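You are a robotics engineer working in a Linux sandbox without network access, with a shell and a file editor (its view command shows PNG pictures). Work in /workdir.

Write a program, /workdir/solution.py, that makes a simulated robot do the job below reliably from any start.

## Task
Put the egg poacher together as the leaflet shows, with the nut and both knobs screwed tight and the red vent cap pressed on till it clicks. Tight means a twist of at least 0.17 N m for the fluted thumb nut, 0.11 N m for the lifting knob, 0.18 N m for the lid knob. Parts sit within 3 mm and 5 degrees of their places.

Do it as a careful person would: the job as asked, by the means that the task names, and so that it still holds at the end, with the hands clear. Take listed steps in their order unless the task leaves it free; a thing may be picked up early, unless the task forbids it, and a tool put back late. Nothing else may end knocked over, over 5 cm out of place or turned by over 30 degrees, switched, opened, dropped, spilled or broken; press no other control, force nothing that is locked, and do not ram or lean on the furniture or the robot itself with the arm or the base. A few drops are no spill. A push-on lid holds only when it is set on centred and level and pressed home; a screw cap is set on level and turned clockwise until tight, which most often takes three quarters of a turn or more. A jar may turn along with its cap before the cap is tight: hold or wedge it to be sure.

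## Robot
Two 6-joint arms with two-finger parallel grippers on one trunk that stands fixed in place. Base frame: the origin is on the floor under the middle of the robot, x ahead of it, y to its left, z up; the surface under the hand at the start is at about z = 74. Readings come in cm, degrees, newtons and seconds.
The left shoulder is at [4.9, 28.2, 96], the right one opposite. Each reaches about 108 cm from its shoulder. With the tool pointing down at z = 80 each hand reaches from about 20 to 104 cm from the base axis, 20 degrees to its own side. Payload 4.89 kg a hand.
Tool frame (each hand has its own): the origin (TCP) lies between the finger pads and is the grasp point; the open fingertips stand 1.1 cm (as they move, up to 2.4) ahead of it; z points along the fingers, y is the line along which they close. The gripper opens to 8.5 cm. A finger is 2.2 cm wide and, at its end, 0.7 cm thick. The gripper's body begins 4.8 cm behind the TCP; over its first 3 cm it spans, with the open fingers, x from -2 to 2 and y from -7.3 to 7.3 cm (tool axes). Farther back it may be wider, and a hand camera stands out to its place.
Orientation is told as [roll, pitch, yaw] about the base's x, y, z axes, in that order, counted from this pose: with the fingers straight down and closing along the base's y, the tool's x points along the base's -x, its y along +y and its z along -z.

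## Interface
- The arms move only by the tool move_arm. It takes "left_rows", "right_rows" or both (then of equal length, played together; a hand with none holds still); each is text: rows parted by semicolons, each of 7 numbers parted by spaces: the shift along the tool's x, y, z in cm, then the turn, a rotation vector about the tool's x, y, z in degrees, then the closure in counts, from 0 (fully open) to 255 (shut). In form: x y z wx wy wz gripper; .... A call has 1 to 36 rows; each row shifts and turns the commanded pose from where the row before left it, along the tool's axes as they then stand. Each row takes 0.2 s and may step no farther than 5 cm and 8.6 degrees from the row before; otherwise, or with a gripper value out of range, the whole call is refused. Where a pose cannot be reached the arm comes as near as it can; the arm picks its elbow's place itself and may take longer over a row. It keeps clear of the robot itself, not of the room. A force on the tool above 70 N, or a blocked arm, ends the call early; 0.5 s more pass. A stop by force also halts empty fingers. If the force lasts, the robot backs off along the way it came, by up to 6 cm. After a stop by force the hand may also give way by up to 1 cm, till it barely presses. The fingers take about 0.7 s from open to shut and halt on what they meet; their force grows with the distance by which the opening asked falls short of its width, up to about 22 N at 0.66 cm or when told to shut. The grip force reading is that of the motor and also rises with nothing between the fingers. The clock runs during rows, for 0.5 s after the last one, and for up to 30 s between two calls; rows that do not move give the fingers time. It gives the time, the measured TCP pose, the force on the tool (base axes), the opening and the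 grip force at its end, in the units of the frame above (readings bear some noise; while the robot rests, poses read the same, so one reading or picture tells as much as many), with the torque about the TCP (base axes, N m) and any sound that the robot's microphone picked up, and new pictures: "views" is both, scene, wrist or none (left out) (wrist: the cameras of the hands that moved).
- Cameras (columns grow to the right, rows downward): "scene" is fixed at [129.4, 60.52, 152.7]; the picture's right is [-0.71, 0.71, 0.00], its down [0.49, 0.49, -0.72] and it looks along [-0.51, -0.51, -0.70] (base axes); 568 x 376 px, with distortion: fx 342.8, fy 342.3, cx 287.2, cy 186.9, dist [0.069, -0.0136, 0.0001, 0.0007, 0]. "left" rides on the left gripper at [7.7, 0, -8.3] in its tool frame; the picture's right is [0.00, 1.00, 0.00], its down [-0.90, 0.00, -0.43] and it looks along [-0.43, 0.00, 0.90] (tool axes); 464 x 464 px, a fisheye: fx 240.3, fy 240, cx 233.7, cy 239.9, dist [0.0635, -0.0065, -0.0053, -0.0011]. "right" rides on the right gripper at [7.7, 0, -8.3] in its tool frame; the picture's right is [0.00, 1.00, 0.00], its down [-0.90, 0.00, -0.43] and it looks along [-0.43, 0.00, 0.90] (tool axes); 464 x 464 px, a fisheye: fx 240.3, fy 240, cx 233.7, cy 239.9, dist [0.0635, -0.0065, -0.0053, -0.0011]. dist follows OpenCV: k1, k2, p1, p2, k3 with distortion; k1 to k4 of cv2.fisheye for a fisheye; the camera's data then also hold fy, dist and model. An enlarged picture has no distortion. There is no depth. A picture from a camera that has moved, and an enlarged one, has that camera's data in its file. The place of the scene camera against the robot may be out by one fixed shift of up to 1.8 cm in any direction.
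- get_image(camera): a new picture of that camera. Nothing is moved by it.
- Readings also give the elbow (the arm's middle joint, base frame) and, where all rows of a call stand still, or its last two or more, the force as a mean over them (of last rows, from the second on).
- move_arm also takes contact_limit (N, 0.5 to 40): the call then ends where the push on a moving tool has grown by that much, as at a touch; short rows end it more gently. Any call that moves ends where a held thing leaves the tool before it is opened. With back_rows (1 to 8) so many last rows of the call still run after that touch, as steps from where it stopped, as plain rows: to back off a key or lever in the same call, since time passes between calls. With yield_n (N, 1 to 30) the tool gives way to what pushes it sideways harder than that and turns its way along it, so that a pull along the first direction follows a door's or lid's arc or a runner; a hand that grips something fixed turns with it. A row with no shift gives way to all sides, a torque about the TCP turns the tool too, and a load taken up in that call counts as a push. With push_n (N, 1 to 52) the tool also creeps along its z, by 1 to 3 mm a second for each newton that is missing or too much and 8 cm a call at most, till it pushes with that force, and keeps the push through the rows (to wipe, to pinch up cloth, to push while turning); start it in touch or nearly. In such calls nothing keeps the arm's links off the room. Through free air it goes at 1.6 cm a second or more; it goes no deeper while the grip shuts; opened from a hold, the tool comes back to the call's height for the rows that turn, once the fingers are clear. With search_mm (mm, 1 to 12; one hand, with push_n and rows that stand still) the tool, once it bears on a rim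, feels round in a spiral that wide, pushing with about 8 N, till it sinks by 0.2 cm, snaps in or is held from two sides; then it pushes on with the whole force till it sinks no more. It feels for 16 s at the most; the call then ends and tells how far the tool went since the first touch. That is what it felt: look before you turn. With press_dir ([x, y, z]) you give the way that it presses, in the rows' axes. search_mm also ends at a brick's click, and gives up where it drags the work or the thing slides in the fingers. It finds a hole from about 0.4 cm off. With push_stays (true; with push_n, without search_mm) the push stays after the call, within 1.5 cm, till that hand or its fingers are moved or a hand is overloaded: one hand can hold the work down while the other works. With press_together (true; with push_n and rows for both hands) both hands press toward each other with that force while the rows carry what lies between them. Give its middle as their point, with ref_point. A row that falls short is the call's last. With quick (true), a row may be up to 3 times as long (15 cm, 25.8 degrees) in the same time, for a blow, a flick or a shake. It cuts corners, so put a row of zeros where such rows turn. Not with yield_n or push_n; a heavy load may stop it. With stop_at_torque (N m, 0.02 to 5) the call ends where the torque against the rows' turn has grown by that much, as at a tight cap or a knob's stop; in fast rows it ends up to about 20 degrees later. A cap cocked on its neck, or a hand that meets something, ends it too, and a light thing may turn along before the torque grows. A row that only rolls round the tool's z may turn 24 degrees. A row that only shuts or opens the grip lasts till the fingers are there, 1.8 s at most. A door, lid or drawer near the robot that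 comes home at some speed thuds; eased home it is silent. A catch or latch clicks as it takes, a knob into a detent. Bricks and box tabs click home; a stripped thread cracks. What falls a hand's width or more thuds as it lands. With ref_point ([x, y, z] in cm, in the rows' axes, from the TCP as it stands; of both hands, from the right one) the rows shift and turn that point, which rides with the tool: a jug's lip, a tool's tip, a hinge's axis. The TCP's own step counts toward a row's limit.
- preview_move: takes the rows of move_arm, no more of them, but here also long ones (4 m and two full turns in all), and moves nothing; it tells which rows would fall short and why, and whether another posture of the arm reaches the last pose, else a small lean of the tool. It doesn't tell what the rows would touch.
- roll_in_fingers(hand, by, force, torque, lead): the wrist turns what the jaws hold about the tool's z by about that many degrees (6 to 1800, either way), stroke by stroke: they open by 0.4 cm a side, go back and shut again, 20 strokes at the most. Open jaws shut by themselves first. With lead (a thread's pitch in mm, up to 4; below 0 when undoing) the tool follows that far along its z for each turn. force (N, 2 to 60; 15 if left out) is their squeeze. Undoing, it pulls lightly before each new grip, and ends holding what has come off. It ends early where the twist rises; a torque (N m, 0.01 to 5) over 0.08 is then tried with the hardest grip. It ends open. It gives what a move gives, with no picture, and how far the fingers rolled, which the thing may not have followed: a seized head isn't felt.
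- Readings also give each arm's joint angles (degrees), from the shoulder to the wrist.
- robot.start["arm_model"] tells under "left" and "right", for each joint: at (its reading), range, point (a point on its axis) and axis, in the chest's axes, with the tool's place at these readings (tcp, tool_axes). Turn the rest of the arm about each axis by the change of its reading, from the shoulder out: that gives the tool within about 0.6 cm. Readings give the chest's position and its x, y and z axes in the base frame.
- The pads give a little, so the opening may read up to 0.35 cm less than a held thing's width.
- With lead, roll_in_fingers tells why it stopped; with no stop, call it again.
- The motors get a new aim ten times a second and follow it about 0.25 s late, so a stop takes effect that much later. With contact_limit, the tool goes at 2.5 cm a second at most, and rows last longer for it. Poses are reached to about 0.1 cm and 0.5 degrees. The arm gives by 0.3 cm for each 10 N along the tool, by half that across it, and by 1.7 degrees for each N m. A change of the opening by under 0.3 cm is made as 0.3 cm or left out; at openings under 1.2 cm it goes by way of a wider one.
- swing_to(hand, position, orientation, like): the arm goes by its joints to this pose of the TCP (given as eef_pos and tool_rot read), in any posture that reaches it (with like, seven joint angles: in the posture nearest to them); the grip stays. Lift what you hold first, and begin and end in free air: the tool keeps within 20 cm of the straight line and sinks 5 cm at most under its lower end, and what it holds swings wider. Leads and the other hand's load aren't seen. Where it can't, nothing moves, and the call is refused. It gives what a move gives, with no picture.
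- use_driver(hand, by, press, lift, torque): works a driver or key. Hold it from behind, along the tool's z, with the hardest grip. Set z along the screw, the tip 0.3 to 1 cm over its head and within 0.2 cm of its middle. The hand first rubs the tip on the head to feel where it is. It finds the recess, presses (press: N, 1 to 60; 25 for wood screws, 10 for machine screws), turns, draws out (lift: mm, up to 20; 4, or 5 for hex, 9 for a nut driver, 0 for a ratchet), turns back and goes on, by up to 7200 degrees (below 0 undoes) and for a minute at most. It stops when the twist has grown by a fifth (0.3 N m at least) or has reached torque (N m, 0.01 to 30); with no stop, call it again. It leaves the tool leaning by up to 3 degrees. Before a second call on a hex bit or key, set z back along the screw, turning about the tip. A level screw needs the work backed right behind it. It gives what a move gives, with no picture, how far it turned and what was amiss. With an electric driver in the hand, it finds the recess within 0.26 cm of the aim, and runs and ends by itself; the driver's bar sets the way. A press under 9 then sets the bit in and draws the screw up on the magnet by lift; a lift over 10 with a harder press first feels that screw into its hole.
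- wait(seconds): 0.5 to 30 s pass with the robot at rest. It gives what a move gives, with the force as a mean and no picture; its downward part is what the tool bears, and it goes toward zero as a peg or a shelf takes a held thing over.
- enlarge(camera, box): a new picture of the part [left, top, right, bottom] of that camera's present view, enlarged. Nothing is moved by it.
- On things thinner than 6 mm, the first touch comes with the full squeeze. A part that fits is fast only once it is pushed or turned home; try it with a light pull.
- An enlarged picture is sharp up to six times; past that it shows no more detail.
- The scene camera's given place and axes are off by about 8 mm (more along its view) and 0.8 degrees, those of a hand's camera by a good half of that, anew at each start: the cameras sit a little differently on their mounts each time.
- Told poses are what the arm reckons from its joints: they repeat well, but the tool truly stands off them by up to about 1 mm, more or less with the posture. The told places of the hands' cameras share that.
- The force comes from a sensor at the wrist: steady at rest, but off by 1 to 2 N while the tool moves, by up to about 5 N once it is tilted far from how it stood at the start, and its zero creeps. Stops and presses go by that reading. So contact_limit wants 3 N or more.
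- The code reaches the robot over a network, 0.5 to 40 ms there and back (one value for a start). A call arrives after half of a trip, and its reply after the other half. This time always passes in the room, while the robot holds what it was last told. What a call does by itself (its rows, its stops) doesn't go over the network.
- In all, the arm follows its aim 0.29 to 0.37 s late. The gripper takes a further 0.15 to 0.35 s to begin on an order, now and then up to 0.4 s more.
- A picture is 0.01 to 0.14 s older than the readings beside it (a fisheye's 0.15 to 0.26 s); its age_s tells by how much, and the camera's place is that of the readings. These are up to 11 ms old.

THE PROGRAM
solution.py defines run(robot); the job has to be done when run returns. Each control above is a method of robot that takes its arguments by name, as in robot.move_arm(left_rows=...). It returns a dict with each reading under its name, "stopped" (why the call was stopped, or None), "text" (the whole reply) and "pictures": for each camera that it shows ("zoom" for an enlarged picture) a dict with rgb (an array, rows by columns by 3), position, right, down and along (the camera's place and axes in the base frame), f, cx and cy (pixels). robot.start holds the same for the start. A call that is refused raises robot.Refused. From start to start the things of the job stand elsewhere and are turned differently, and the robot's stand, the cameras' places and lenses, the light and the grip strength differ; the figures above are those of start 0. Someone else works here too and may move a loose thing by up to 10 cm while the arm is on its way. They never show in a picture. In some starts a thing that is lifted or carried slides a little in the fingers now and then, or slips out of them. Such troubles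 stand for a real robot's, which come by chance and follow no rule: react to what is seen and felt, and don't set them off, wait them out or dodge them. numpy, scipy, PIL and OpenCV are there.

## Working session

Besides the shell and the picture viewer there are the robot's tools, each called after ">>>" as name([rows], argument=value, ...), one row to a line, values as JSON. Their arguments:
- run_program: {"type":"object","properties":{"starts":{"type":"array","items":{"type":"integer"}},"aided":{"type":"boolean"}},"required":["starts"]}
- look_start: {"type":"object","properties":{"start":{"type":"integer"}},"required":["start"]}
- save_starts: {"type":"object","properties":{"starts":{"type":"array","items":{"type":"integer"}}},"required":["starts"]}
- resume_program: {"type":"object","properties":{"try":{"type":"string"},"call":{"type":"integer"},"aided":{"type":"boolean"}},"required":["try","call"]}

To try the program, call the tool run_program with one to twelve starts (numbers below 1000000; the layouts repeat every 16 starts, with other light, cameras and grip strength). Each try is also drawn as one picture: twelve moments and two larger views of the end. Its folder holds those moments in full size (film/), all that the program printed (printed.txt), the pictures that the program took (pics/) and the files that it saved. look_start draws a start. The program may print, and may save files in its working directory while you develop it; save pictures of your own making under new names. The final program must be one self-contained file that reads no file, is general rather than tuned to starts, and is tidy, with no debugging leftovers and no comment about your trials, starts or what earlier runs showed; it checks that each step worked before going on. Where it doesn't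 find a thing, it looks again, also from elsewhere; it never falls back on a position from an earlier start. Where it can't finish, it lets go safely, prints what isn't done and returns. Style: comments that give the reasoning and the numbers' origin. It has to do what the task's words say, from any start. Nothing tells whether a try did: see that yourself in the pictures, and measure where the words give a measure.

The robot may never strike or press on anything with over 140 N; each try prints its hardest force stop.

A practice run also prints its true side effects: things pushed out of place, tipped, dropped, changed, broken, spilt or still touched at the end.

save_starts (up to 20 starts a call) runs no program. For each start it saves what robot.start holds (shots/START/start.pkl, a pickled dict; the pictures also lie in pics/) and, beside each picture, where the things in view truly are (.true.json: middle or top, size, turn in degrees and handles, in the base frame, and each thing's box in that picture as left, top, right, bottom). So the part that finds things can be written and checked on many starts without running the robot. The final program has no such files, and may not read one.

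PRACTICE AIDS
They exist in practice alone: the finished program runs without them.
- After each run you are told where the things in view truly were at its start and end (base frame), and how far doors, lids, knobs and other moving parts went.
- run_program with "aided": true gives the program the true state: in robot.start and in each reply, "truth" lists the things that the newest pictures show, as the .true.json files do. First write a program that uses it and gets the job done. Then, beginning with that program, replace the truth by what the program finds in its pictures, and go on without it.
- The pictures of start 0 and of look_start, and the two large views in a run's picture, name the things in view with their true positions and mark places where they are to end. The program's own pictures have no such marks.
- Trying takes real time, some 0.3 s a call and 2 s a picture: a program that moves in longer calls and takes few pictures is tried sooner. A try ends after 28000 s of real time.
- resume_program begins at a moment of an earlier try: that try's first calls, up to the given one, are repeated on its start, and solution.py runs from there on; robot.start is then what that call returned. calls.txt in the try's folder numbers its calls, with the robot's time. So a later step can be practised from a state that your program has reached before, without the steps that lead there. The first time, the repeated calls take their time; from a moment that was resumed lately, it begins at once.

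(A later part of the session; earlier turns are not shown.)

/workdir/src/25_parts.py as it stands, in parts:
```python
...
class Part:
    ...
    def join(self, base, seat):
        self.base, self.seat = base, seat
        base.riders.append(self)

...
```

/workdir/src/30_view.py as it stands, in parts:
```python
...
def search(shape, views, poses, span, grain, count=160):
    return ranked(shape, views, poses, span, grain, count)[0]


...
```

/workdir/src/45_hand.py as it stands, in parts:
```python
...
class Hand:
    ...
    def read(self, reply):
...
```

View /workdir/pics/m.png

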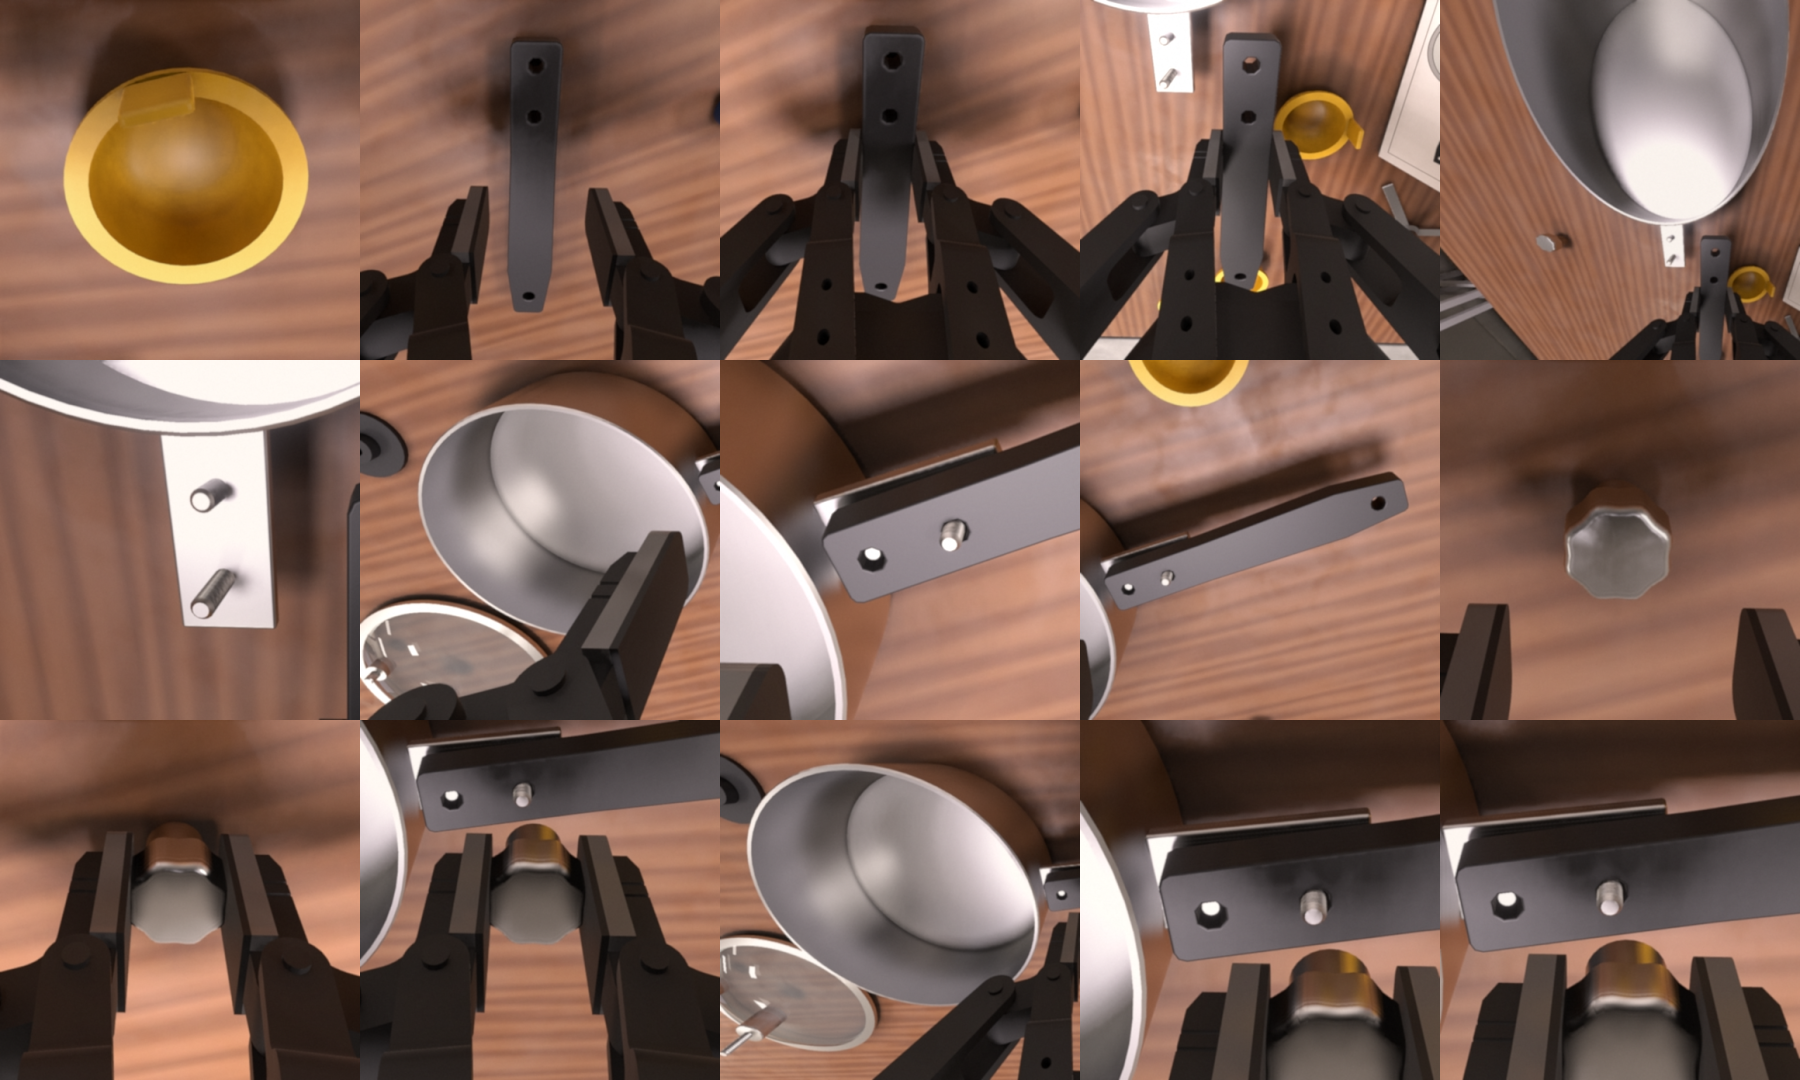

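>>> resume_program(try="046_start113", call=176)

```text
start 113: the program ran to its end; ended at 290 s after 0 calls; force stops 0; side effects: po nut is still touched; picture: runs/052_start113/film.png
truly, at the start (base frame, cm): poacher pan middle [69.0, 2.8, 77.5], turned 90.0 degrees; pan handle middle [82.5, 28.3, 74.8], turned -26.0 degrees; three-armed trivet middle [40.6, 35.6, 76.9], turned 91.0 degrees; cup plate middle [53.3, -34.4, 74.9], turned -77.0 degrees; poaching cup middle [66.1, 19.5, 76.4], turned -180.0 degrees; poaching cup middle [63.5, 32.4, 76.4], turned -81.0 degrees; poaching cup middle [71.1, 48.9, 76.4], turned -65.0 degrees; poaching cup middle [52.1, 52.3, 76.4], turned 41.0 degrees; poacher lid middle [83.3, -25.4, 77.4], turned -49.0 degrees; finger guard middle [59.7, -16.2, 74.6], turned 89.0 degrees; fluted thumb nut middle [88.3, 13.0, 75.2], turned 138.0 degrees; lifting knob middle [82.5, 40.1, 75.2], turned -172.0 degrees; lid knob middle [71.1, -45.3, 75.5], turned -76.0 degrees; vent cap middle [72.3, 37.1, 74.8], turned 174.0 degrees; leaflet middle [40.4, 2.5, 87.3], turned 92.0 degrees
truly, at the end (base frame, cm): poacher pan middle [69.0, 2.8, 77.5], turned 90.0 degrees; pan handle middle [69.0, 18.9, 79.2], turned 90.0 degrees; three-armed trivet middle [40.6, 35.6, 76.9], turned 91.0 degrees; cup plate middle [53.3, -34.4, 74.9], turned -77.0 degrees; poaching cup middle [57.7, 19.0, 76.4], turned -177.0 degrees; poaching cup middle [63.1, 42.4, 76.4], turned -80.0 degrees; poaching cup middle [71.1, 48.9, 76.4], turned -65.0 degrees; poaching cup middle [52.1, 52.3, 76.4], turned 41.0 degrees; poacher lid middle [83.3, -25.4, 77.4], turned -49.0 degrees; finger guard middle [59.7, -16.2, 74.6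], turned 89.0 degrees; fluted thumb nut middle [68.8, 13.6, 82.8], turned 150.0 degrees; lifting knob middle [82.5, 40.1, 75.2], turned -172.0 degrees; lid knob middle [71.1, -45.3, 75.5], turned -76.0 degrees; vent cap middle [72.3, 37.1, 74.8], turned 174.0 degrees; leaflet middle [40.4, 2.5, 87.3], turned 92.0 degrees
{'t': 289.9, 'left_eef_pos': [68.96, 13.58, 84.74], 'left_contact_force': [0.1, -0.1, 0.2], 'left_wrist_torque': [0.0, 0.01, -0.01], 'left_opening': 2.48, 'left_grip_force': 44.6, 'right_eef_pos': [48.02, -57.99, 112.0], 'right_contact_force': [0.5, -0.1, 0.4], 'right_wrist_torque': [0.01, 0.07, -0.01], 'right_opening': 8.53, 'right_grip_force': 0.0}
```

>>> resume_program(try="046_start113", call=174)

```text
start 113: the program ran to its end; ended at 287 s after 0 calls; force stops 0; side effects: po nut is still touched; picture: runs/053_start113/film.png
truly, at the start (base frame, cm): poacher pan middle [69.0, 2.8, 77.5], turned 90.0 degrees; pan handle middle [82.5, 28.3, 74.8], turned -26.0 degrees; three-armed trivet middle [40.6, 35.6, 76.9], turned 91.0 degrees; cup plate middle [53.3, -34.4, 74.9], turned -77.0 degrees; poaching cup middle [66.1, 19.5, 76.4], turned -180.0 degrees; poaching cup middle [63.5, 32.4, 76.4], turned -81.0 degrees; poaching cup middle [71.1, 48.9, 76.4], turned -65.0 degrees; poaching cup middle [52.1, 52.3, 76.4], turned 41.0 degrees; poacher lid middle [83.3, -25.4, 77.4], turned -49.0 degrees; finger guard middle [59.7, -16.2, 74.6], turned 89.0 degrees; fluted thumb nut middle [88.3, 13.0, 75.2], turned 138.0 degrees; lifting knob middle [82.5, 40.1, 75.2], turned -172.0 degrees; lid knob middle [71.1, -45.3, 75.5], turned -76.0 degrees; vent cap middle [72.3, 37.1, 74.8], turned 174.0 degrees;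 leaflet middle [40.4, 2.5, 87.3], turned 92.0 degrees
truly, at the end (base frame, cm): poacher pan middle [69.0, 2.8, 77.5], turned 90.0 degrees; pan handle middle [69.0, 18.9, 79.2], turned 90.0 degrees; three-armed trivet middle [40.6, 35.6, 76.9], turned 91.0 degrees; cup plate middle [53.3, -34.4, 74.9], turned -77.0 degrees; poaching cup middle [57.7, 19.0, 76.4], turned -177.0 degrees; poaching cup middle [63.1, 42.4, 76.4], turned -80.0 degrees; poaching cup middle [71.1, 48.9, 76.4], turned -65.0 degrees; poaching cup middle [52.1, 52.3, 76.4], turned 41.0 degrees; poacher lid middle [83.3, -25.4, 77.4], turned -49.0 degrees; finger guard middle [59.7, -16.2, 74.6], turned 89.0 degrees; fluted thumb nut middle [69.0, 13.9, 84.9], turned 150.0 degrees; lifting knob middle [82.5, 40.1, 75.2], turned -172.0 degrees; lid knob middle [71.1, -45.3, 75.5], turned -76.0 degrees; vent cap middle [72.3, 37.1, 74.8], turned 174.0 degrees; leaflet middle [40.4, 2.5, 87.3], turned 92.0 degrees
{'t': 287.0, 'left_eef_pos': [69.01, 13.89, 86.76], 'left_contact_force': [0.6, 0.1, -0.2], 'left_wrist_torque': [-0.02, 0.08, 0.0], 'left_opening': 2.48, 'left_grip_force': 44.7, 'right_eef_pos': [48.01, -57.98, 112.0], 'right_contact_force': [0.7, 0.4, 0.0], 'right_wrist_torque': [-0.06, 0.12, 0.0], 'right_opening': 8.53, 'right_grip_force': 0.0}
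```

```bash
cd /workdir; cat dev/hook.py dev/st.py dev/tr.py dev/x2.py
```

```text
# ======================= DEV HOOK =======================
import sys, os, pickle, json, time
class Tap:
    def __init__(s, robot):
        s.r = robot; s.start = robot.start; s.Refused = robot.Refused; s.n = 0; s.log = open('log.txt', 'w', buffering=1); s.t = 0; s.rec = []
    def __getattr__(s, name):
        def f(**k):
            t0 = time.time()
            r = getattr(s.r, name)(**k); s.n += 1; s.t = r.get('t', s.t); s.last = r
            h = k.get('hand') or ('left' if 'left_rows' in k else 'right' if 'right_rows' in k else None)
            o = {a: b for a, b in k.items() if not a.endswith('_rows')}
            n = len(k[h + '_rows'].split(';')) if name == 'move_arm' else ''
            x = ''
            if h: x = f"{h[0]} p{r[h+'_eef_pos']} r{r[h+'_tool_rot']} F{r[h+'_contact_force']} T{r[h+'_wrist_torque']} op{r[h+'_opening']}".replace(', ', ' ')
            extra = ''
            if name not in ('enlarge', 'get_image'):
                extra = ' | '.join(l for l in r['text'].split('\n') if l and not l.startswith(('left joints','right joints','left_', 'right_', 't:', 'chest', 'truth')))[:400]
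            say(f"  #{s.n} t{s.t} {name}{n} {o or ''} {x} {extra}")
            s.rec.append((name, k, {a: ({c: {d: e for d, e in p.items() if d != 'rgb'} for c, p in b.items()} if a == 'pictures' else b) for a, b in r.items()}))
            return r
        return f
def say(*a):
    print(*a, file=TAP.log)
def pp(T): return f"({T[0,3]:.2f} {T[1,3]:.2f} {T[2,3]:.2f} y{yaw_of(T):.1f} t{tilt_of(T):.1f})"
def p6(T): return '[' + ' '.join(f'{v:.2f}' for v in six_of(T)) + ']'
KIND = {'poacher pan':PAN,'pan handle':HANDLE,'three-armed trivet':TRIVET,'cup plate':PLATE,'poaching cup':CUP,'poacher lid':LID,'finger guard':GUARD,'fluted thumb nut':NUT,'lifting knob':LIFTING_KNOB,'lid knob':LID_KNOB,'vent cap':CAP,'leaflet':LEAFLET}
def true_pose(t):
    k=KIND[t['name']];T=level(t['centre'][0],t['centre'][1],t['foot_top_z'][0],t['yaw'])
    if k is PAN: return T@shift(-2.8)
    if k is HANDLE: return T@shift(-7.8)
    if k is TRIVET: return T@shift(0,-1.98)
    if k is LID: return T@turn(z=-90)
    if k is LEAFLET: return T@turn(z=-90)@shift(9.55)
    if k is LIFTING_KNOB: return T@turn(z=30)
    return T
def overlay(view, items, tag):
    im = cv2.convertScaleAbs(np.ascontiguousarray(view.rgb[:, :, ::-1]), alpha=1.3)
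    for (shape, pose), col in zip(items, [(0,255,0),(255,0,255),(255,255,0),(0,255,255)]*4):
        for u in view.outline(shape, pose, 300)[1]: im[int(round(u[1])), int(round(u[0]))] = col
    cv2.putText(im, tag, (3, 14), 0, 0.5, (0, 255, 255), 1)
    cv2.imwrite(f'ov_{TAP.n:03d}_{tag.split()[0]}.jpg', im)
import pickle
ALLK=[*COUNTS,LEAFLET,HANDLED_PAN,UNSEEN,FILLED_PLATE]
class _P(pickle.Pickler):
    def persistent_id(s,o):
        if isinstance(o,Kind): return ('k',ALLK.index(o))
        if type(o).__name__=='Tap': return ('r',0)
        if isinstance(o,type) and globals().get(o.__name__) is o and o.__module__==Kind.__module__: return ('c',o.__name__)
def dump(o,f): _P(open(f,'wb')).dump(o)
def undump(f,robot=None):
    class U(pickle.Unpickler):
        def persistent_load(s,p): return ALLK[p[1]] if p[0]=='k' else robot if p[0]=='r' else globals()[p[1]]
    return U(open(f,'rb')).load()
# tracing of the real program (dev only)
def wrapm(cls,name,before=None,after=None):
    f=getattr(cls,name)
    def g(self,*a,**k):
        if before: say(before(self,*a,**k))
        t0=time.time()
        try: r=f(self,*a,**k)
        except Trouble as e:
            if not getattr(e,'said',0): say('TROUBLE in',name,':',e);e.said=1
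            raise
        if after: say(after(self,r,*a,**k),f'({time.time()-t0:.0f}s)')
        return r
    setattr(cls,name,g)
_locate=locate
def locate(kind,views,pose,span,sweep=0.0,sigma=UPRIGHT):
    p,sh=_locate(kind,views,pose,span,sweep,sigma)
    who=sys._getframe(1).f_code.co_name
    if who=='measure': who=sys._getframe(2).f_code.co_name
    if who not in('identify','survey'):
        say('see',who,kind.name,pp(p),'moved',p6(inv(pose)@p),f'share {sh:.2f}')
        for i,v in enumerate(views): overlay(v,[(kind.shape,p)],f'{who}{i} {kind.name} {sh:.2f}')
    return p,sh
wrapm(Fitter,'survey',after=lambda W,r:f'SURVEY table {W.table:.2f} '+'; '.join(p.kind.name+pp(p.pose) for p in W.parts)+' mounts '+' '.join(p6(h.mount) for h in W.hands))
wrapm(Fitter,'scan',after=lambda W,r,*a:'scan '+' '.join(f'{f.part.kind.name}{pp(f.part.pose)}{f.merit:.2f}' for f in r))
wrapm(Fitter,'take',lambda W,p,m:f'TAKE {p.kind.name} {pp(p.pose)} {m.hand.name} lean {180-tilt_of(p.pose@m.grip.hold):.0f} cost {m.grip.cost:.1f} width {m.grip.width} fits {m.grip.fits} draw {None if m.draw is None else m.draw[:2,3].round(1)}',lambda W,r,p,m:'hold vs grip '+p6(inv(m.grip.hold)@m.hand.hold)+' bias '+p6(m.hand.taken[1])+f' share {m.hand.taken[2]:.2f}')
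wrapm(Fitter,'inspect',after=lambda W,r,p:f'INSPECT {p.kind.name} {p6(inv(p.base.pose@p.seat)@p.pose)} -> {r}');wrapm(Fitter,'adjust',lambda W,h,s:'ADJUST');wrapm(Fitter,'find_pan',lambda W:'FIND PAN')
wrapm(Fitter,'see_hold',after=lambda W,r,h:f'slid {r:.2f} hold vs grip '+p6(inv(h.grip.hold)@h.hold))
wrapm(Fitter,'put_down',lambda W,h,p,*a:f'PUT {h.part.kind.name} {pp(p)} {h.name} lean {180-tilt_of(p@h.hold):.0f}')
wrapm(Fitter,'lower',after=lambda W,r,h,*a:f'LOWERED {h.part.kind.name} left {r:.2f} push {h.push if h.tare is not None else 0:.1f}')
wrapm(Fitter,'screw',lambda W,h,*a:'SCREW')
wrapm(Fitter,'tighten',lambda W,h,t,z,p:f"TIGHTEN zero {z}",lambda W,r,*a:f'TIGHT {r}')
wrapm(Fitter,'find_again',lambda W,p:f'FIND {p.kind.name}',lambda W,r,p:f'FOUND {pp(p.pose)}')
wrapm(Fitter,'fetch');wrapm(Fitter,'insert');wrapm(Fitter,'press_cap',lambda *a:'PRESS',lambda W,r,c:f'PRESSED {c.fast}');wrapm(Fitter,'finish');wrapm(Fitter,'put_right')
wrapm(Fitter,'clues',after=lambda W,r,*a:'CLUES '+' '.join(f'{x.middle.round(1)}{x.span}:{x.score:.2f}' for x in r))
wrapm(Fitter,'hint',after=lambda W,r,*a:f'hint {pp(r.pose)} {r.merit:.2f}')
wrapm(Fitter,'examine',lambda W,p,h:'EXAMINE '+pp(h.pose),lambda W,r,p,*a:f'EXAMINED {r} {pp(p.pose)} fallen {p.fallen}')
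wrapm(Fitter,'sweeps',lambda W,p:f'SWEEPS {p.kind.name} {pp(p.pose)}',lambda W,r,p:f'strokes {r and len(r.poses)}')
wrapm(Fitter,'stand',after=lambda W,r,p,t:f'STAND {len(t)} takes, cost {r.cost:.1f} {pp(r.goal)}')
wrapm(Fitter,'find_stud',after=lambda W,r,h,t,s:f'STUD {(r-s)[:2,3].round(2)}');wrapm(Fitter,'unscrew',lambda *a:'UNSCREW');wrapm(Fitter,'install');wrapm(Fitter,'clear_hands',lambda W:'CLEAR')
_ev=evidence
def evidence(shape,views,pose):
    r=_ev(shape,views,pose);say(f'    ev {pp(pose)} {r[0]:.0f} {r[1]:.2f}');return r
_do=Fitter.install
def do_step(W,step):
    say('STEP',sum(p.base is not None for p in W.parts),step.kind.name,'call',TAP.n,'t',TAP.t)
    return _do(W,step)
Fitter.install=do_step
_pr=Fitter.put_right
def put_right(W):
    if sys._getframe(2).f_code.co_name=='assemble' or any(p.lost for p in W.parts): dump(W,f'state_{TAP.n}.pkl')
    return _pr(W)
Fitter.put_right=put_right
_run=run
def run(robot):
    global TAP
    TAP=robot=Tap(robot)
    if 'arm_model' not in robot.start or robot.start['t']>0:
        f=open('/workdir/dev/resume.txt').read().split()[0];TAP.n=int(f.split('_')[-1][:-4])
        W=undump('/workdir/runs/'+f,robot)
        try: W.assemble();print('assembled')
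        except Trouble as e: print('Stopped',e)
        W.clear_hands()
    else: _run(robot)
wrapm(Fitter,'wring',lambda *a:'WRING')
import traceback
_ft=Fitter.finish
def _guard(name):
    f=getattr(Fitter,name)
    def g(W,*a,**k):
        try: return f(W,*a,**k)
        except Trouble: raise
        except Exception:
            say('FAULT',traceback.format_exc());print('FAULT',traceback.format_exc());raise
    setattr(Fitter,name,g)
for n in ('finish','install','put_right','survey'): _guard(n)

STEPS[2:]=[]
```

```bash
cd /workdir; grep -l "STUD" runs/0*/log.txt | wc -l; grep -A9 "^STUD" runs/044_start95/log.txt | cut -c1-330 | head -60; grep -h -B7 "TROUBLE in .*\(nut\|knob\) has slipped" runs/0[2-4]*/log.txt | grep -c SCREW; grep -l "TROUBLE in screw" runs/0*/log.txt
```

```text
67
STUD [-0.06 -0.05] (1s)
  #180 t311.3 move_arm5 {'contact_limit': 6.0} l p[78.81 8.61 84.43] r[0.2 0.0 -7.6] F[1.1 -1.0 0.3] T[0.16 0.13 0.02] op2.48 
  #181 t312.4 move_arm2  l p[78.95 8.61 84.53] r[0.2 0.0 -7.6] F[0.4 -0.6 0.2] T[0.08 0.03 0.01] op2.48 
  #182 t314.6 move_arm19 {'contact_limit': 4.0} l p[78.94 8.62 83.88] r[0.1 0.0 -7.6] F[1.2 -0.6 0.5] T[0.09 0.2 -0.01] op2.48 stopped in row 9 (left hand): the force on the tool changed by as much as was asked; the commanded pose now lies on the row's line, as far along as the tool got
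LOWERED nut left 0.59 push 0.3 (5s)
  #183 t319.7 move_arm22 {'stop_at_torque': 0.12} l p[79.02 8.61 83.84] r[0.0 0.0 -175.8] F[0.8 -1.2 0.9] T[0.11 0.11 0.02] op2.48 
SCREW
  #184 t320.6 move_arm1  l p[79.02 8.61 83.84] r[0.0 0.0 -175.8] F[0.3 -1.2 0.5] T[0.1 0.11 -0.02] op2.48 
  #185 t322.6 move_arm5  l p[79.02 8.61 83.84] r[0.0 0.0 -175.8] F[1.1 -0.7 0.8] T[0.1 0.13 -0.01] op4.0 
  #186 t326.7 move_arm17  l p[78.97 8.63 83.83] r[0.0 0.3 139.2] F[0.4 -0.9 0.5] T[0.12 0.03 0.0] op4.0 
--
STUD [-0.09 -0.06] (1s)
  #304 t570.8 move_arm6 {'contact_limit': 6.0} l p[78.82 -5.03 83.68] r[-0.1 -0.1 -14.8] F[1.7 -1.2 0.6] T[0.16 0.2 -0.03] op2.56 
  #305 t571.8 move_arm2  l p[78.83 -5.04 83.68] r[-0.1 -0.2 -14.8] F[1.5 -1.3 0.5] T[0.18 0.17 -0.03] op2.56 
  #306 t574.1 move_arm18 {'contact_limit': 4.0} l p[78.86 -5.06 83.3] r[0.0 -0.2 -14.8] F[1.5 -0.9 0.7] T[0.15 0.12 0.0] op2.56 stopped in row 9 (left hand): the force on the tool changed by as much as was asked; the commanded pose now lies on the row's line, as far along as the tool got
LOWERED lifting knob left 0.73 push 0.2 (6s)
  #307 t579.3 move_arm22 {'stop_at_torque': 0.12} l p[78.86 -5.06 83.23] r[0.0 -0.2 177.3] F[4.2 -3.2 2.9] T[0.19 0.14 -0.01] op2.56 
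SCREW
  #308 t580.2 move_arm1  l p[78.87 -5.04 83.23] r[0.0 -0.3 177.3] F[2.0 -1.6 1.1] T[0.17 0.1 -0.05] op2.56 
  #309 t582.3 move_arm5  l p[78.87 -5.04 83.23] r[0.0 -0.3 177.3] F[1.1 -1.4 0.7] T[0.19 0.11 -0.03] op4.13 
  #310 t586.1 move_arm16  l p[78.84 -5.05 83.22] r[0.2 -0.1 117.5] F[1.0 -0.9 0.8] T[0.13 0.13 0.01] op4.13 
--
STUD [0.04 0.04] (1s)
  #563 t1084.0 move_arm6 {'contact_limit': 6.0} r p[78.84 -4.93 90.7] r[0.2 -0.4 28.9] F[-0.7 0.4 -0.2] T[-0.05 -0.1 0.02] op3.97 
  #564 t1085.0 move_arm2  r p[78.84 -4.92 90.7] r[0.2 -0.4 28.9] F[-0.2 0.3 0.0] T[-0.04 -0.03 0.01] op3.97 
  #565 t1088.0 move_arm20 {'contact_limit': 4.0} r p[78.81 -4.87 90.03] r[0.0 -0.3 28.9] F[0.3 0.3 0.2] T[-0.07 -0.01 0.0] op3.97 stopped in row 12 (right hand): the force on the tool changed by as much as was asked; the commanded pose now lies on the row's line, as far along as the tool got
LOWERED lid knob left 0.58 push 0.2 (9s)
  #566 t1093.1 move_arm22 {'stop_at_torque': 0.12} r p[78.84 -4.89 89.99] r[0.0 -0.2 -138.9] F[0.1 0.3 3.6] T[-0.03 -0.02 0.05] op3.97 
SCREW
  #567 t1093.9 move_arm1  r p[78.84 -4.89 89.99] r[0.0 -0.2 -138.8] F[0.1 0.2 1.1] T[0.0 -0.06 -0.01] op3.97 
  #568 t1096.0 move_arm5  r p[78.85 -4.9 90.0] r[0.0 -0.2 -138.8] F[-0.4 0.1 0.3] T[-0.01 -0.05 0.01] op5.6 
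  #569 t1100.0 move_arm17  r p[78.86 -4.91 89.99] r[0.1 -0.1 -178.7] F[-0.1 0.3 -0.1] T[-0.03 -0.02 0.0] op5.6 
2
runs/018_start32/log.txt
runs/019_start43/log.txt
runs/025_start59/log.txt
runs/028_start61/log.txt
runs/028_start68/log.txt
runs/028_start69/log.txt
runs/043_start90/log.txt
```

```bash
cd /workdir; cat > /tmp/thr.py <<'E'
import glob,re,collections
rows=collections.defaultdict(list)
for f in sorted(glob.glob('runs/0[1-4]*/log.txt')):
    L=open(f).read().split('\n')
    for i,l in enumerate(L):
        m=re.match(r'LOWERED (nut|lifting knob|lid knob) left (\S+) push (\S+)',l)
        if m and any(x.startswith('STUD') for x in L[max(0,i-7):i]):
            nxt=L[i+1:i+10]
            screwed=any(x.startswith('SCREW') for x in nxt[:3])
            lost=[x for x in nxt if x.startswith('TROUBLE')]
            n=re.search(r'move_arm(\d+)',L[i+1])
            rows[m[1]].append((float(m[2]),float(m[3]),screwed,lost[:1],f.split('/')[1],n and int(n[1])))
for k,v in rows.items():
    print(k,len(v))
    ok=[r for r in v if r[2] and not r[3]]
    print(' ok left',sorted(r[0] for r in ok));print(' ok push',sorted(r[1] for r in ok));print(' rows',sorted(r[5] for r in ok))
    for r in v:
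        if not(r[2] and not r[3]): print('  ',r)
E
python3 /tmp/thr.py
```

```text
nut 68
 ok left [0.48, 0.49, 0.5, 0.5, 0.52, 0.52, 0.53, 0.54, 0.54, 0.54, 0.54, 0.55, 0.56, 0.56, 0.57, 0.57, 0.57, 0.58, 0.58, 0.58, 0.58, 0.58, 0.59, 0.59, 0.59, 0.59, 0.59, 0.59, 0.59, 0.59, 0.59, 0.59, 0.6, 0.6, 0.6, 0.6, 0.61, 0.61, 0.61, 0.61, 0.61, 0.61, 0.61, 0.62, 0.62, 0.62, 0.62, 0.63, 0.63, 0.64, 0.64, 0.64, 0.64, 0.65, 0.66, 0.66, 0.66, 0.66, 0.66, 0.67, 0.68, 0.69, 0.71, 0.72, 0.72, 0.74, 0.77]
 ok push [-3.4, -2.6, -2.3, -2.2, -1.8, -1.8, -1.6, -1.2, -1.2, -1.1, -0.8, -0.5, -0.5, -0.4, -0.3, -0.2, -0.1, -0.1, -0.1, -0.1, -0.1, 0.0, 0.0, 0.0, 0.0, 0.0, 0.1, 0.2, 0.2, 0.2, 0.2, 0.2, 0.2, 0.2, 0.2, 0.2, 0.3, 0.3, 0.3, 0.3, 0.4, 0.4, 0.4, 0.4, 0.4, 0.5, 0.5, 0.5, 0.5, 0.6, 0.6, 0.6, 0.6, 0.7, 0.7, 0.8, 0.8, 0.8, 0.8, 0.9, 0.9, 1.0, 1.0, 1.3, 1.3, 1.3, 1.6]
 rows [20, 20, 20, 20, 21, 21, 21, 21, 21, 21, 21, 21, 21, 21, 21, 21, 21, 21, 21, 21, 21, 21, 21, 21, 21, 22, 22, 22, 22, 22, 22, 22, 22, 22, 22, 22, 22, 22, 22, 22, 22, 22, 22, 22, 22, 22, 22, 22, 22, 22, 22, 22, 22, 22, 22, 22, 22, 22, 22, 22, 22, 22, 22, 27, 27, 28, 28]
   (0.64, 1.1, True, ['TROUBLE in screw : the nut has slipped out of the fingers'], '043_start90', 21)
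lifting knob 62
 ok left [0.66, 0.7, 0.7, 0.7, 0.7, 0.7, 0.7, 0.7, 0.7, 0.71, 0.71, 0.71, 0.71, 0.72, 0.72, 0.72, 0.72, 0.72, 0.72, 0.73, 0.73, 0.73, 0.73, 0.73, 0.73, 0.73, 0.74, 0.74, 0.74, 0.74, 0.74, 0.74, 0.74, 0.74, 0.75, 0.75, 0.75, 0.75, 0.76, 0.76, 0.76, 0.76, 0.76, 0.76, 0.77, 0.77, 0.77, 0.77, 0.78, 0.78, 0.78, 0.78, 0.79, 0.79, 0.8, 0.8, 0.8, 0.81, 0.81, 0.84, 0.85, 0.88]
 ok push [-2.3, -0.4, -0.3, -0.2, -0.2, -0.1, 0.0, 0.0, 0.0, 0.1, 0.1, 0.1, 0.1, 0.1, 0.2, 0.2, 0.2, 0.2, 0.2, 0.2, 0.3, 0.3, 0.3, 0.3, 0.4, 0.4, 0.4, 0.4, 0.5, 0.5, 0.5, 0.5, 0.5, 0.5, 0.5, 0.5, 0.5, 0.6, 0.6, 0.6, 0.7, 0.7, 0.7, 0.7, 0.7, 0.8, 0.8, 0.8, 0.9, 0.9, 0.9, 1.0, 1.0, 1.1, 1.1, 1.1, 1.1, 1.2, 1.2, 1.3, 1.5, 1.8]
 rows [6, 20, 20, 20, 20, 20, 20, 20, 21, 21, 21, 21, 21, 21, 21, 21, 21, 21, 21, 21, 21, 21, 21, 21, 22, 22, 22, 22, 22, 22, 22, 22, 22, 22, 22, 22, 22, 22, 22, 22, 22, 22, 22, 22, 22, 22, 22, 22, 22, 22, 22, 22, 22, 22, 22, 22, 22, 22, 22, 22, 22, 22]
lid knob 60
 ok left [0.53, 0.54, 0.54, 0.55, 0.56, 0.56, 0.56, 0.56, 0.57, 0.57, 0.57, 0.57, 0.57, 0.57, 0.57, 0.57, 0.57, 0.57, 0.57, 0.58, 0.58, 0.58, 0.58, 0.58, 0.58, 0.58, 0.58, 0.58, 0.59, 0.59, 0.59, 0.59, 0.59, 0.59, 0.59, 0.59, 0.59, 0.59, 0.59, 0.59, 0.59, 0.59, 0.6, 0.6, 0.6, 0.6, 0.6, 0.61, 0.61, 0.62, 0.62, 0.62, 0.63, 0.64, 0.64, 0.65, 0.68, 0.68, 0.69, 0.7]
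 ok push [-0.9, -0.8, -0.5, -0.3, -0.3, -0.1, 0.0, 0.0, 0.2, 0.2, 0.3, 0.4, 0.4, 0.5, 0.5, 0.5, 0.5, 0.5, 0.5, 0.5, 0.5, 0.5, 0.6, 0.6, 0.6, 0.6, 0.6, 0.6, 0.7, 0.7, 0.7, 0.7, 0.7, 0.7, 0.7, 0.8, 0.8, 0.8, 0.8, 0.8, 0.8, 0.9, 0.9, 1.0, 1.1, 1.1, 1.1, 1.2, 1.2, 1.2, 1.2, 1.2, 1.2, 1.3, 1.3, 1.3, 1.4, 1.4, 1.5, 1.7]
 rows [20, 20, 20, 20, 20, 20, 20, 20, 20, 20, 20, 20, 20, 20, 20, 21, 21, 21, 21, 21, 21, 21, 21, 21, 21, 21, 21, 21, 21, 21, 21, 21, 21, 21, 21, 22, 22, 22, 22, 22, 22, 22, 22, 22, 22, 22, 22, 22, 22, 22, 22, 22, 22, 22, 22, 22, 22, 22, 22, 22]
```

```bash
cd /workdir; cat > solution.py <<'E'
import numpy as np
def run(robot):
    s=robot.start
    h='left' if s['left_opening']<8 else 'right'
    def show(tag,r): print(tag,r[h+'_eef_pos'],r[h+'_contact_force'],r.get(h+'_mean force'),r[h+'_wrist_torque'],r[h+'_opening'],r.get('stopped'))
    show('start',s)
    show('wait',robot.wait(seconds=1))
    for k in range(4):
        show('up',robot.move_arm(**{h+'_rows':'0 0 -0.1 0 0 0 255;'+';'.join(['0 0 0 0 0 0 255']*3)}))
        show('wait',robot.wait(seconds=1))
    show('down',robot.move_arm(**{h+'_rows':';'.join(['0 0 0.1 0 0 0 255']*4+['0 0 0 0 0 0 255']*3)}))
    show('wait',robot.wait(seconds=1))
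E
grep -n "^STUD" -A8 runs/043_start90/log.txt | cut -c1-200 | head -14
```

```text
320:STUD [-0.08 -0.  ] (1s)
321-  #185 t397.3 move_arm5 {'contact_limit': 6.0} l p[76.22 12.94 84.6] r[0.1 5.5 -11.0] F[0.0 -0.4 0.1] T[0.08 -0.02 -0.04] op2.48 
322-  #186 t398.4 move_arm2  l p[76.23 12.92 84.75] r[0.1 5.5 -11.0] F[0.2 -0.4 0.1] T[0.09 0.02 -0.03] op2.48 
323-  #187 t400.9 move_arm18 {'contact_limit': 4.0} l p[76.22 12.94 84.15] r[0.1 5.5 -11.0] F[0.2 -1.1 1.2] T[0.16 -0.01 -0.02] op2.48 stopped in row 10 (left hand): the force on the tool changed by a
324-LOWERED nut left 0.64 push 1.1 (5s)
325-  #188 t405.8 move_arm21 {'stop_at_torque': 0.12} l p[76.28 12.92 84.19] r[-0.1 5.4 -170.8] F[-0.1 -0.3 0.3] T[0.03 0.0 0.01] op2.48 
326-SCREW
327-  #189 t406.7 move_arm1  l p[76.28 12.92 84.19] r[-0.1 5.4 -170.9] F[0.1 -0.2 0.3] T[0.03 0.03 0.0] op2.48 
328-  #190 t408.8 move_arm5  l p[76.28 12.92 84.19] r[-0.1 5.4 -170.9] F[0.0 -0.4 0.3] T[0.07 0.02 0.01] op4.07 heard: thud
--
611:STUD [-0.11 -0.02] (1s)
612-  #316 t714.4 move_arm5 {'contact_limit': 6.0} l p[76.24 12.91 84.57] r[0.3 0.0 -11.0] F[0.0 -0.6 0.6] T[0.1 0.0 -0.02] op2.48 
613-  #317 t715.5 move_arm2  l p[76.23 12.91 84.57] r[0.3 0.1 -11.0] F[0.1 -0.7 0.7] T[0.12 0.02 -0.01] op2.48 
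614-  #318 t718.0 move_arm18 {'contact_limit': 4.0} l p[76.19 12.89 83.96] r[0.3 0.1 -11.0] F[-0.1 -0.6 1.2] T[0.08 0.03 0.01] op2.48 stopped in row 10 (left hand): the force on the tool changed by as
```

>>> resume_program(try="046_start113", call=178)

```text
start 113: the program ran to its end; ended at 315 s after 11 calls; force stops 0; side effects: po nut is still touched; picture: runs/054_start113/film.png
truly, at the start (base frame, cm): poacher pan middle [69.0, 2.8, 77.5], turned 90.0 degrees; pan handle middle [82.5, 28.3, 74.8], turned -26.0 degrees; three-armed trivet middle [40.6, 35.6, 76.9], turned 91.0 degrees; cup plate middle [53.3, -34.4, 74.9], turned -77.0 degrees; poaching cup middle [66.1, 19.5, 76.4], turned -180.0 degrees; poaching cup middle [63.5, 32.4, 76.4], turned -81.0 degrees; poaching cup middle [71.1, 48.9, 76.4], turned -65.0 degrees; poaching cup middle [52.1, 52.3, 76.4], turned 41.0 degrees; poacher lid middle [83.3, -25.4, 77.4], turned -49.0 degrees; finger guard middle [59.7, -16.2, 74.6], turned 89.0 degrees; fluted thumb nut middle [88.3, 13.0, 75.2], turned 138.0 degrees; lifting knob middle [82.5, 40.1, 75.2], turned -172.0 degrees; lid knob middle [71.1, -45.3, 75.5], turned -76.0 degrees; vent cap middle [72.3, 37.1, 74.8], turned 174.0 degrees; leaflet middle [40.4, 2.5, 87.3], turned 92.0 degrees
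truly, at the end (base frame, cm): poacher pan middle [69.0, 2.8, 77.5], turned 90.0 degrees; pan handle middle [69.0, 18.9, 79.2], turned 90.0 degrees; three-armed trivet middle [40.6, 35.6, 76.9], turned 91.0 degrees; cup plate middle [53.3, -34.4, 74.9], turned -77.0 degrees; poaching cup middle [57.7, 19.0, 76.4], turned -177.0 degrees; poaching cup middle [63.1, 42.4, 76.4], turned -80.0 degrees; poaching cup middle [71.1, 48.9, 76.4], turned -65.0 degrees; poaching cup middle [52.1, 52.3, 76.4], turned 41.0 degrees; poacher lid middle [83.3, -25.4, 77.4], turned -49.0 degrees; finger guard middle [59.7, -16.2, 74.6], turned 89.0 degrees; fluted thumb nut middle [69.1, 13.7, 82.3], turned -18.0 degrees; lifting knob middle [82.5, 40.1, 75.2], turned -172.0 degrees; lid knob middle [71.1, -45.3, 75.5], turned -76.0 degrees; vent cap middle [72.3, 37.1, 74.8], turned 174.0 degrees; leaflet middle [40.4, 2.5, 87.3], turned 92.0 degrees
start [68.97, 13.62, 84.19] [0.7, 0.9, 0.0] None [-0.13, 0.09, -0.01] 2.48 None
wait [68.96, 13.63, 84.19] [1.0, 0.5, -0.1] [0.59, 0.57, -0.3] [-0.06, 0.13, -0.01] 2.48 None
up [68.96, 13.63, 84.19] [0.4, 0.3, -0.2] [0.53, 0.58, -0.24] [-0.04, 0.06, 0.0] 2.48 None
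wait [68.97, 13.62, 84.28] [0.6, 1.0, -0.6] [0.52, 0.63, -0.31] [-0.12, 0.08, -0.01] 2.48 None
up [68.97, 13.63, 84.38] [0.6, 0.4, -0.5] [0.47, 0.54, -0.5] [-0.05, 0.08, 0.0] 2.48 None
wait [68.97, 13.63, 84.38] [0.7, 0.5, -0.5] [0.45, 0.47, -0.55] [-0.06, 0.1, 0.0] 2.48 None
up [68.99, 13.62, 84.45] [0.2, 0.5, -0.9] [0.51, 0.56, -0.86] [-0.05, 0.03, 0.0] 2.48 None
wait [68.99, 13.62, 84.45] [0.4, 0.3, -0.7] [0.54, 0.56, -0.91] [-0.03, 0.06, 0.01] 2.48 None
up [68.99, 13.62, 84.56] [1.0, 0.2, -0.8] [0.85, 0.64, -0.74] [-0.02, 0.14, 0.01] 2.48 None
wait [68.99, 13.62, 84.56] [1.0, 0.7, -0.7] [0.94, 0.62, -0.74] [-0.08, 0.15, 0.01] 2.48 None
down [68.98, 13.61, 84.2] [0.5, 0.5, 0.9] [0.56, 0.53, 0.61] [-0.05, 0.05, 0.0] 2.48 None
wait [68.98, 13.61, 84.2] [0.3, 0.4, 1.1] [0.7, 0.44, 0.9] [-0.04, 0.03, 0.0] 2.48 None
```

>>> resume_program(try="044_start95", call=182)

```text
start 95: the program ran to its end; ended at 332 s after 11 calls; force stops 0; side effects: po nut is still touched; picture: runs/055_start95/film.png
truly, at the start (base frame, cm): poacher pan middle [79.0, -2.2, 77.5], turned 90.0 degrees; pan handle middle [97.0, -4.9, 74.8], turned -102.0 degrees; three-armed trivet middle [53.1, 40.7, 76.9], turned -118.0 degrees; cup plate middle [53.3, -35.4, 74.9], turned 2.0 degrees; poaching cup middle [66.9, 7.6, 76.4], turned 164.0 degrees; poaching cup middle [101.5, 14.1, 76.4], turned 81.0 degrees; poaching cup middle [78.8, 29.5, 76.4], turned 118.0 degrees; poaching cup middle [97.5, 26.0, 76.4], turned 115.0 degrees; poacher lid middle [92.7, -29.8, 77.4], turned -170.0 degrees; finger guard middle [71.7, -27.0, 74.6], turned 128.0 degrees; fluted thumb nut middle [99.5, 42.8, 75.2], turned 20.0 degrees; lifting knob middle [72.6, 37.5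, 75.2], turned -145.0 degrees; lid knob middle [69.9, -42.3, 75.5], turned -144.0 degrees; vent cap middle [82.8, 21.7, 74.8], turned -8.0 degrees; leaflet middle [50.7, -1.4, 87.3], turned 90.0 degrees
truly, at the end (base frame, cm): poacher pan middle [79.0, -2.2, 77.5], turned 90.0 degrees; pan handle middle [79.1, 13.9, 79.2], turned 89.0 degrees; three-armed trivet middle [53.1, 40.7, 76.9], turned -118.0 degrees; cup plate middle [53.3, -35.4, 74.9], turned 2.0 degrees; poaching cup middle [66.9, 7.6, 76.4], turned 164.0 degrees; poaching cup middle [101.5, 14.1, 76.4], turned 81.0 degrees; poaching cup middle [78.8, 29.5, 76.4], turned 118.0 degrees; poaching cup middle [97.5, 26.0, 76.4], turned 115.0 degrees; poacher lid middle [92.7, -29.8, 77.4], turned -170.0 degrees; finger guard middle [71.7, -27.0, 74.6], turned 128.0 degrees; fluted thumb nut middle [79.1, 8.6, 82.1], turned 15.0 degrees; lifting knob middle [72.6, 37.5, 75.2], turned -145.0 degrees; lid knob middle [69.9, -42.3, 75.5], turned -144.0 degrees; vent cap middle [82.8, 21.7, 74.8], turned -8.0 degrees; leaflet middle [50.7, -1.4, 87.3], turned 90.0 degrees
start [78.97, 8.61, 83.88] [1.2, -0.6, 0.5] None [0.09, 0.2, -0.01] 2.48 stopped in row 9 (left hand): the force on the tool changed by as much as was asked; the commanded pose now lies on the row's line, as far along as the tool got
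wait [78.97, 8.61, 83.88] [1.0, -0.6, 0.0] [1.1, -0.69, 0.34] [0.08, 0.14, -0.01] 2.48 None
up [78.97, 8.61, 83.89] [1.2, -0.7, -2.5] [1.34, -0.79, -2.03] [0.08, 0.17, -0.01] 2.48 None
wait [78.93, 8.62, 83.97] [1.0, -1.1, -0.2] [0.94, -0.98, -0.61] [0.15, 0.13, -0.01] 2.48 None
up [78.95, 8.61, 84.05] [0.8, -1.3, 0.2] [0.91, -1.11, 0.04] [0.16, 0.09, -0.01] 2.48 None
wait [78.95, 8.61, 84.05] [0.9, -0.9, 0.0] [0.91, -1.11, 0.04] [0.1, 0.1, -0.01] 2.48 None
up [78.96, 8.6, 84.15] [1.0, -0.9, 0.1] [0.75, -1.07, 0.12] [0.11, 0.11, -0.02] 2.48 None
wait [78.96, 8.6, 84.15] [0.9, -1.3, 0.1] [0.78, -1.07, 0.12] [0.16, 0.11, -0.02] 2.48 None
up [78.97, 8.6, 84.24] [1.0, -1.1, 0.5] [1.03, -1.1, 0.47] [0.15, 0.12, -0.03] 2.48 None
wait [78.97, 8.6, 84.24] [1.1, -0.9, 0.5] [1.05, -1.12, 0.49] [0.13, 0.13, -0.03] 2.48 None
down [78.94, 8.58, 83.92] [0.9, -0.9, 0.1] [0.87, -0.97, 0.04] [0.09, 0.11, 0.02] 2.48 None
wait [78.94, 8.58, 83.92] [0.8, -1.0, -0.1] [0.86, -1.01, 0.06] [0.12, 0.11, 0.02] 2.48 None
```

>>> resume_program(try="044_start95", call=183)

```text
start 95: the program ran to its end; ended at 337 s after 11 calls; force stops 0; side effects: po nut is still touched; picture: runs/056_start95/film.png
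truly, at the start (base frame, cm): poacher pan middle [79.0, -2.2, 77.5], turned 90.0 degrees; pan handle middle [97.0, -4.9, 74.8], turned -102.0 degrees; three-armed trivet middle [53.1, 40.7, 76.9], turned -118.0 degrees; cup plate middle [53.3, -35.4, 74.9], turned 2.0 degrees; poaching cup middle [66.9, 7.6, 76.4], turned 164.0 degrees; poaching cup middle [101.5, 14.1, 76.4], turned 81.0 degrees; poaching cup middle [78.8, 29.5, 76.4], turned 118.0 degrees; poaching cup middle [97.5, 26.0, 76.4], turned 115.0 degrees; poacher lid middle [92.7, -29.8, 77.4], turned -170.0 degrees; finger guard middle [71.7, -27.0, 74.6], turned 128.0 degrees; fluted thumb nut middle [99.5, 42.8, 75.2], turned 20.0 degrees; lifting knob middle [72.6, 37.5, 75.2], turned -145.0 degrees; lid knob middle [69.9, -42.3, 75.5], turned -144.0 degrees; vent cap middle [82.8, 21.7, 74.8], turned -8.0 degrees; leaflet middle [50.7, -1.4, 87.3], turned 90.0 degrees
truly, at the end (base frame, cm): poacher pan middle [79.0, -2.2, 77.5], turned 90.0 degrees; pan handle middle [79.0, 13.9, 79.2], turned 90.0 degrees; cup plate middle [53.3, -35.4, 74.9], turned 2.0 degrees; poaching cup middle [66.9, 7.6, 76.4], turned 164.0 degrees; poaching cup middle [101.5, 14.1, 76.4], turned 81.0 degrees; poaching cup middle [78.8, 29.5, 76.4], turned 118.0 degrees; poaching cup middle [97.5, 26.0, 76.4], turned 115.0 degrees; poacher lid middle [92.7, -29.8, 77.4], turned -170.0 degrees; finger guard middle [71.7, -27.0, 74.6], turned 128.0 degrees; fluted thumb nut middle [78.9, 8.6, 82.0], turned -154.0 degrees; lifting knob middle [72.6, 37.5, 75.2], turned -145.0 degrees; lid knob middle [69.9, -42.3, 75.5], turned -144.0 degrees; vent cap middle [82.8, 21.7, 74.8], turned -8.0 degrees; leaflet middle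 [50.7, -1.4, 87.3], turned 90.0 degrees
start [79.03, 8.61, 83.84] [0.8, -1.2, 0.9] None [0.11, 0.11, 0.02] 2.48 None
wait [79.03, 8.61, 83.84] [0.3, -1.0, 0.6] [0.48, -1.2, 0.61] [0.08, 0.12, -0.02] 2.48 None
up [79.03, 8.61, 83.84] [0.7, -0.8, -2.1] [0.95, -0.95, -1.89] [0.11, 0.1, -0.02] 2.48 None
wait [79.03, 8.61, 83.84] [0.6, -0.6, -2.4] [0.76, -0.81, -2.3] [0.09, 0.11, -0.02] 2.48 None
up [79.03, 8.61, 83.84] [0.7, -0.9, -5.1] [0.93, -0.84, -4.83] [0.12, 0.13, -0.02] 2.48 None
wait [79.03, 8.61, 83.84] [0.7, -0.8, -5.5] [0.6, -0.77, -5.32] [0.14, 0.13, -0.02] 2.48 None
up [78.98, 8.6, 83.92] [0.9, -1.2, -6.7] [0.95, -1.66, -6.78] [0.17, 0.11, 0.0] 2.48 None
wait [78.98, 8.6, 83.93] [1.0, -1.2, -6.7] [0.9, -1.3, -6.68] [0.19, 0.14, -0.01] 2.48 None
up [78.98, 8.59, 83.96] [0.8, -2.2, -7.4] [0.84, -2.01, -7.2] [0.26, 0.14, -0.02] 2.48 None
wait [78.98, 8.59, 83.97] [0.8, -2.2, -7.2] [0.85, -2.18, -7.29] [0.26, 0.14, -0.01] 2.48 None
down [78.99, 8.64, 83.84] [0.4, -0.5, -0.8] [0.02, -0.29, -1.53] [0.18, 0.11, 0.0] 2.48 None
wait [78.99, 8.64, 83.84] [0.6, -0.4, -0.6] [0.56, -0.38, -0.75] [0.15, 0.06, -0.01] 2.48 None
```

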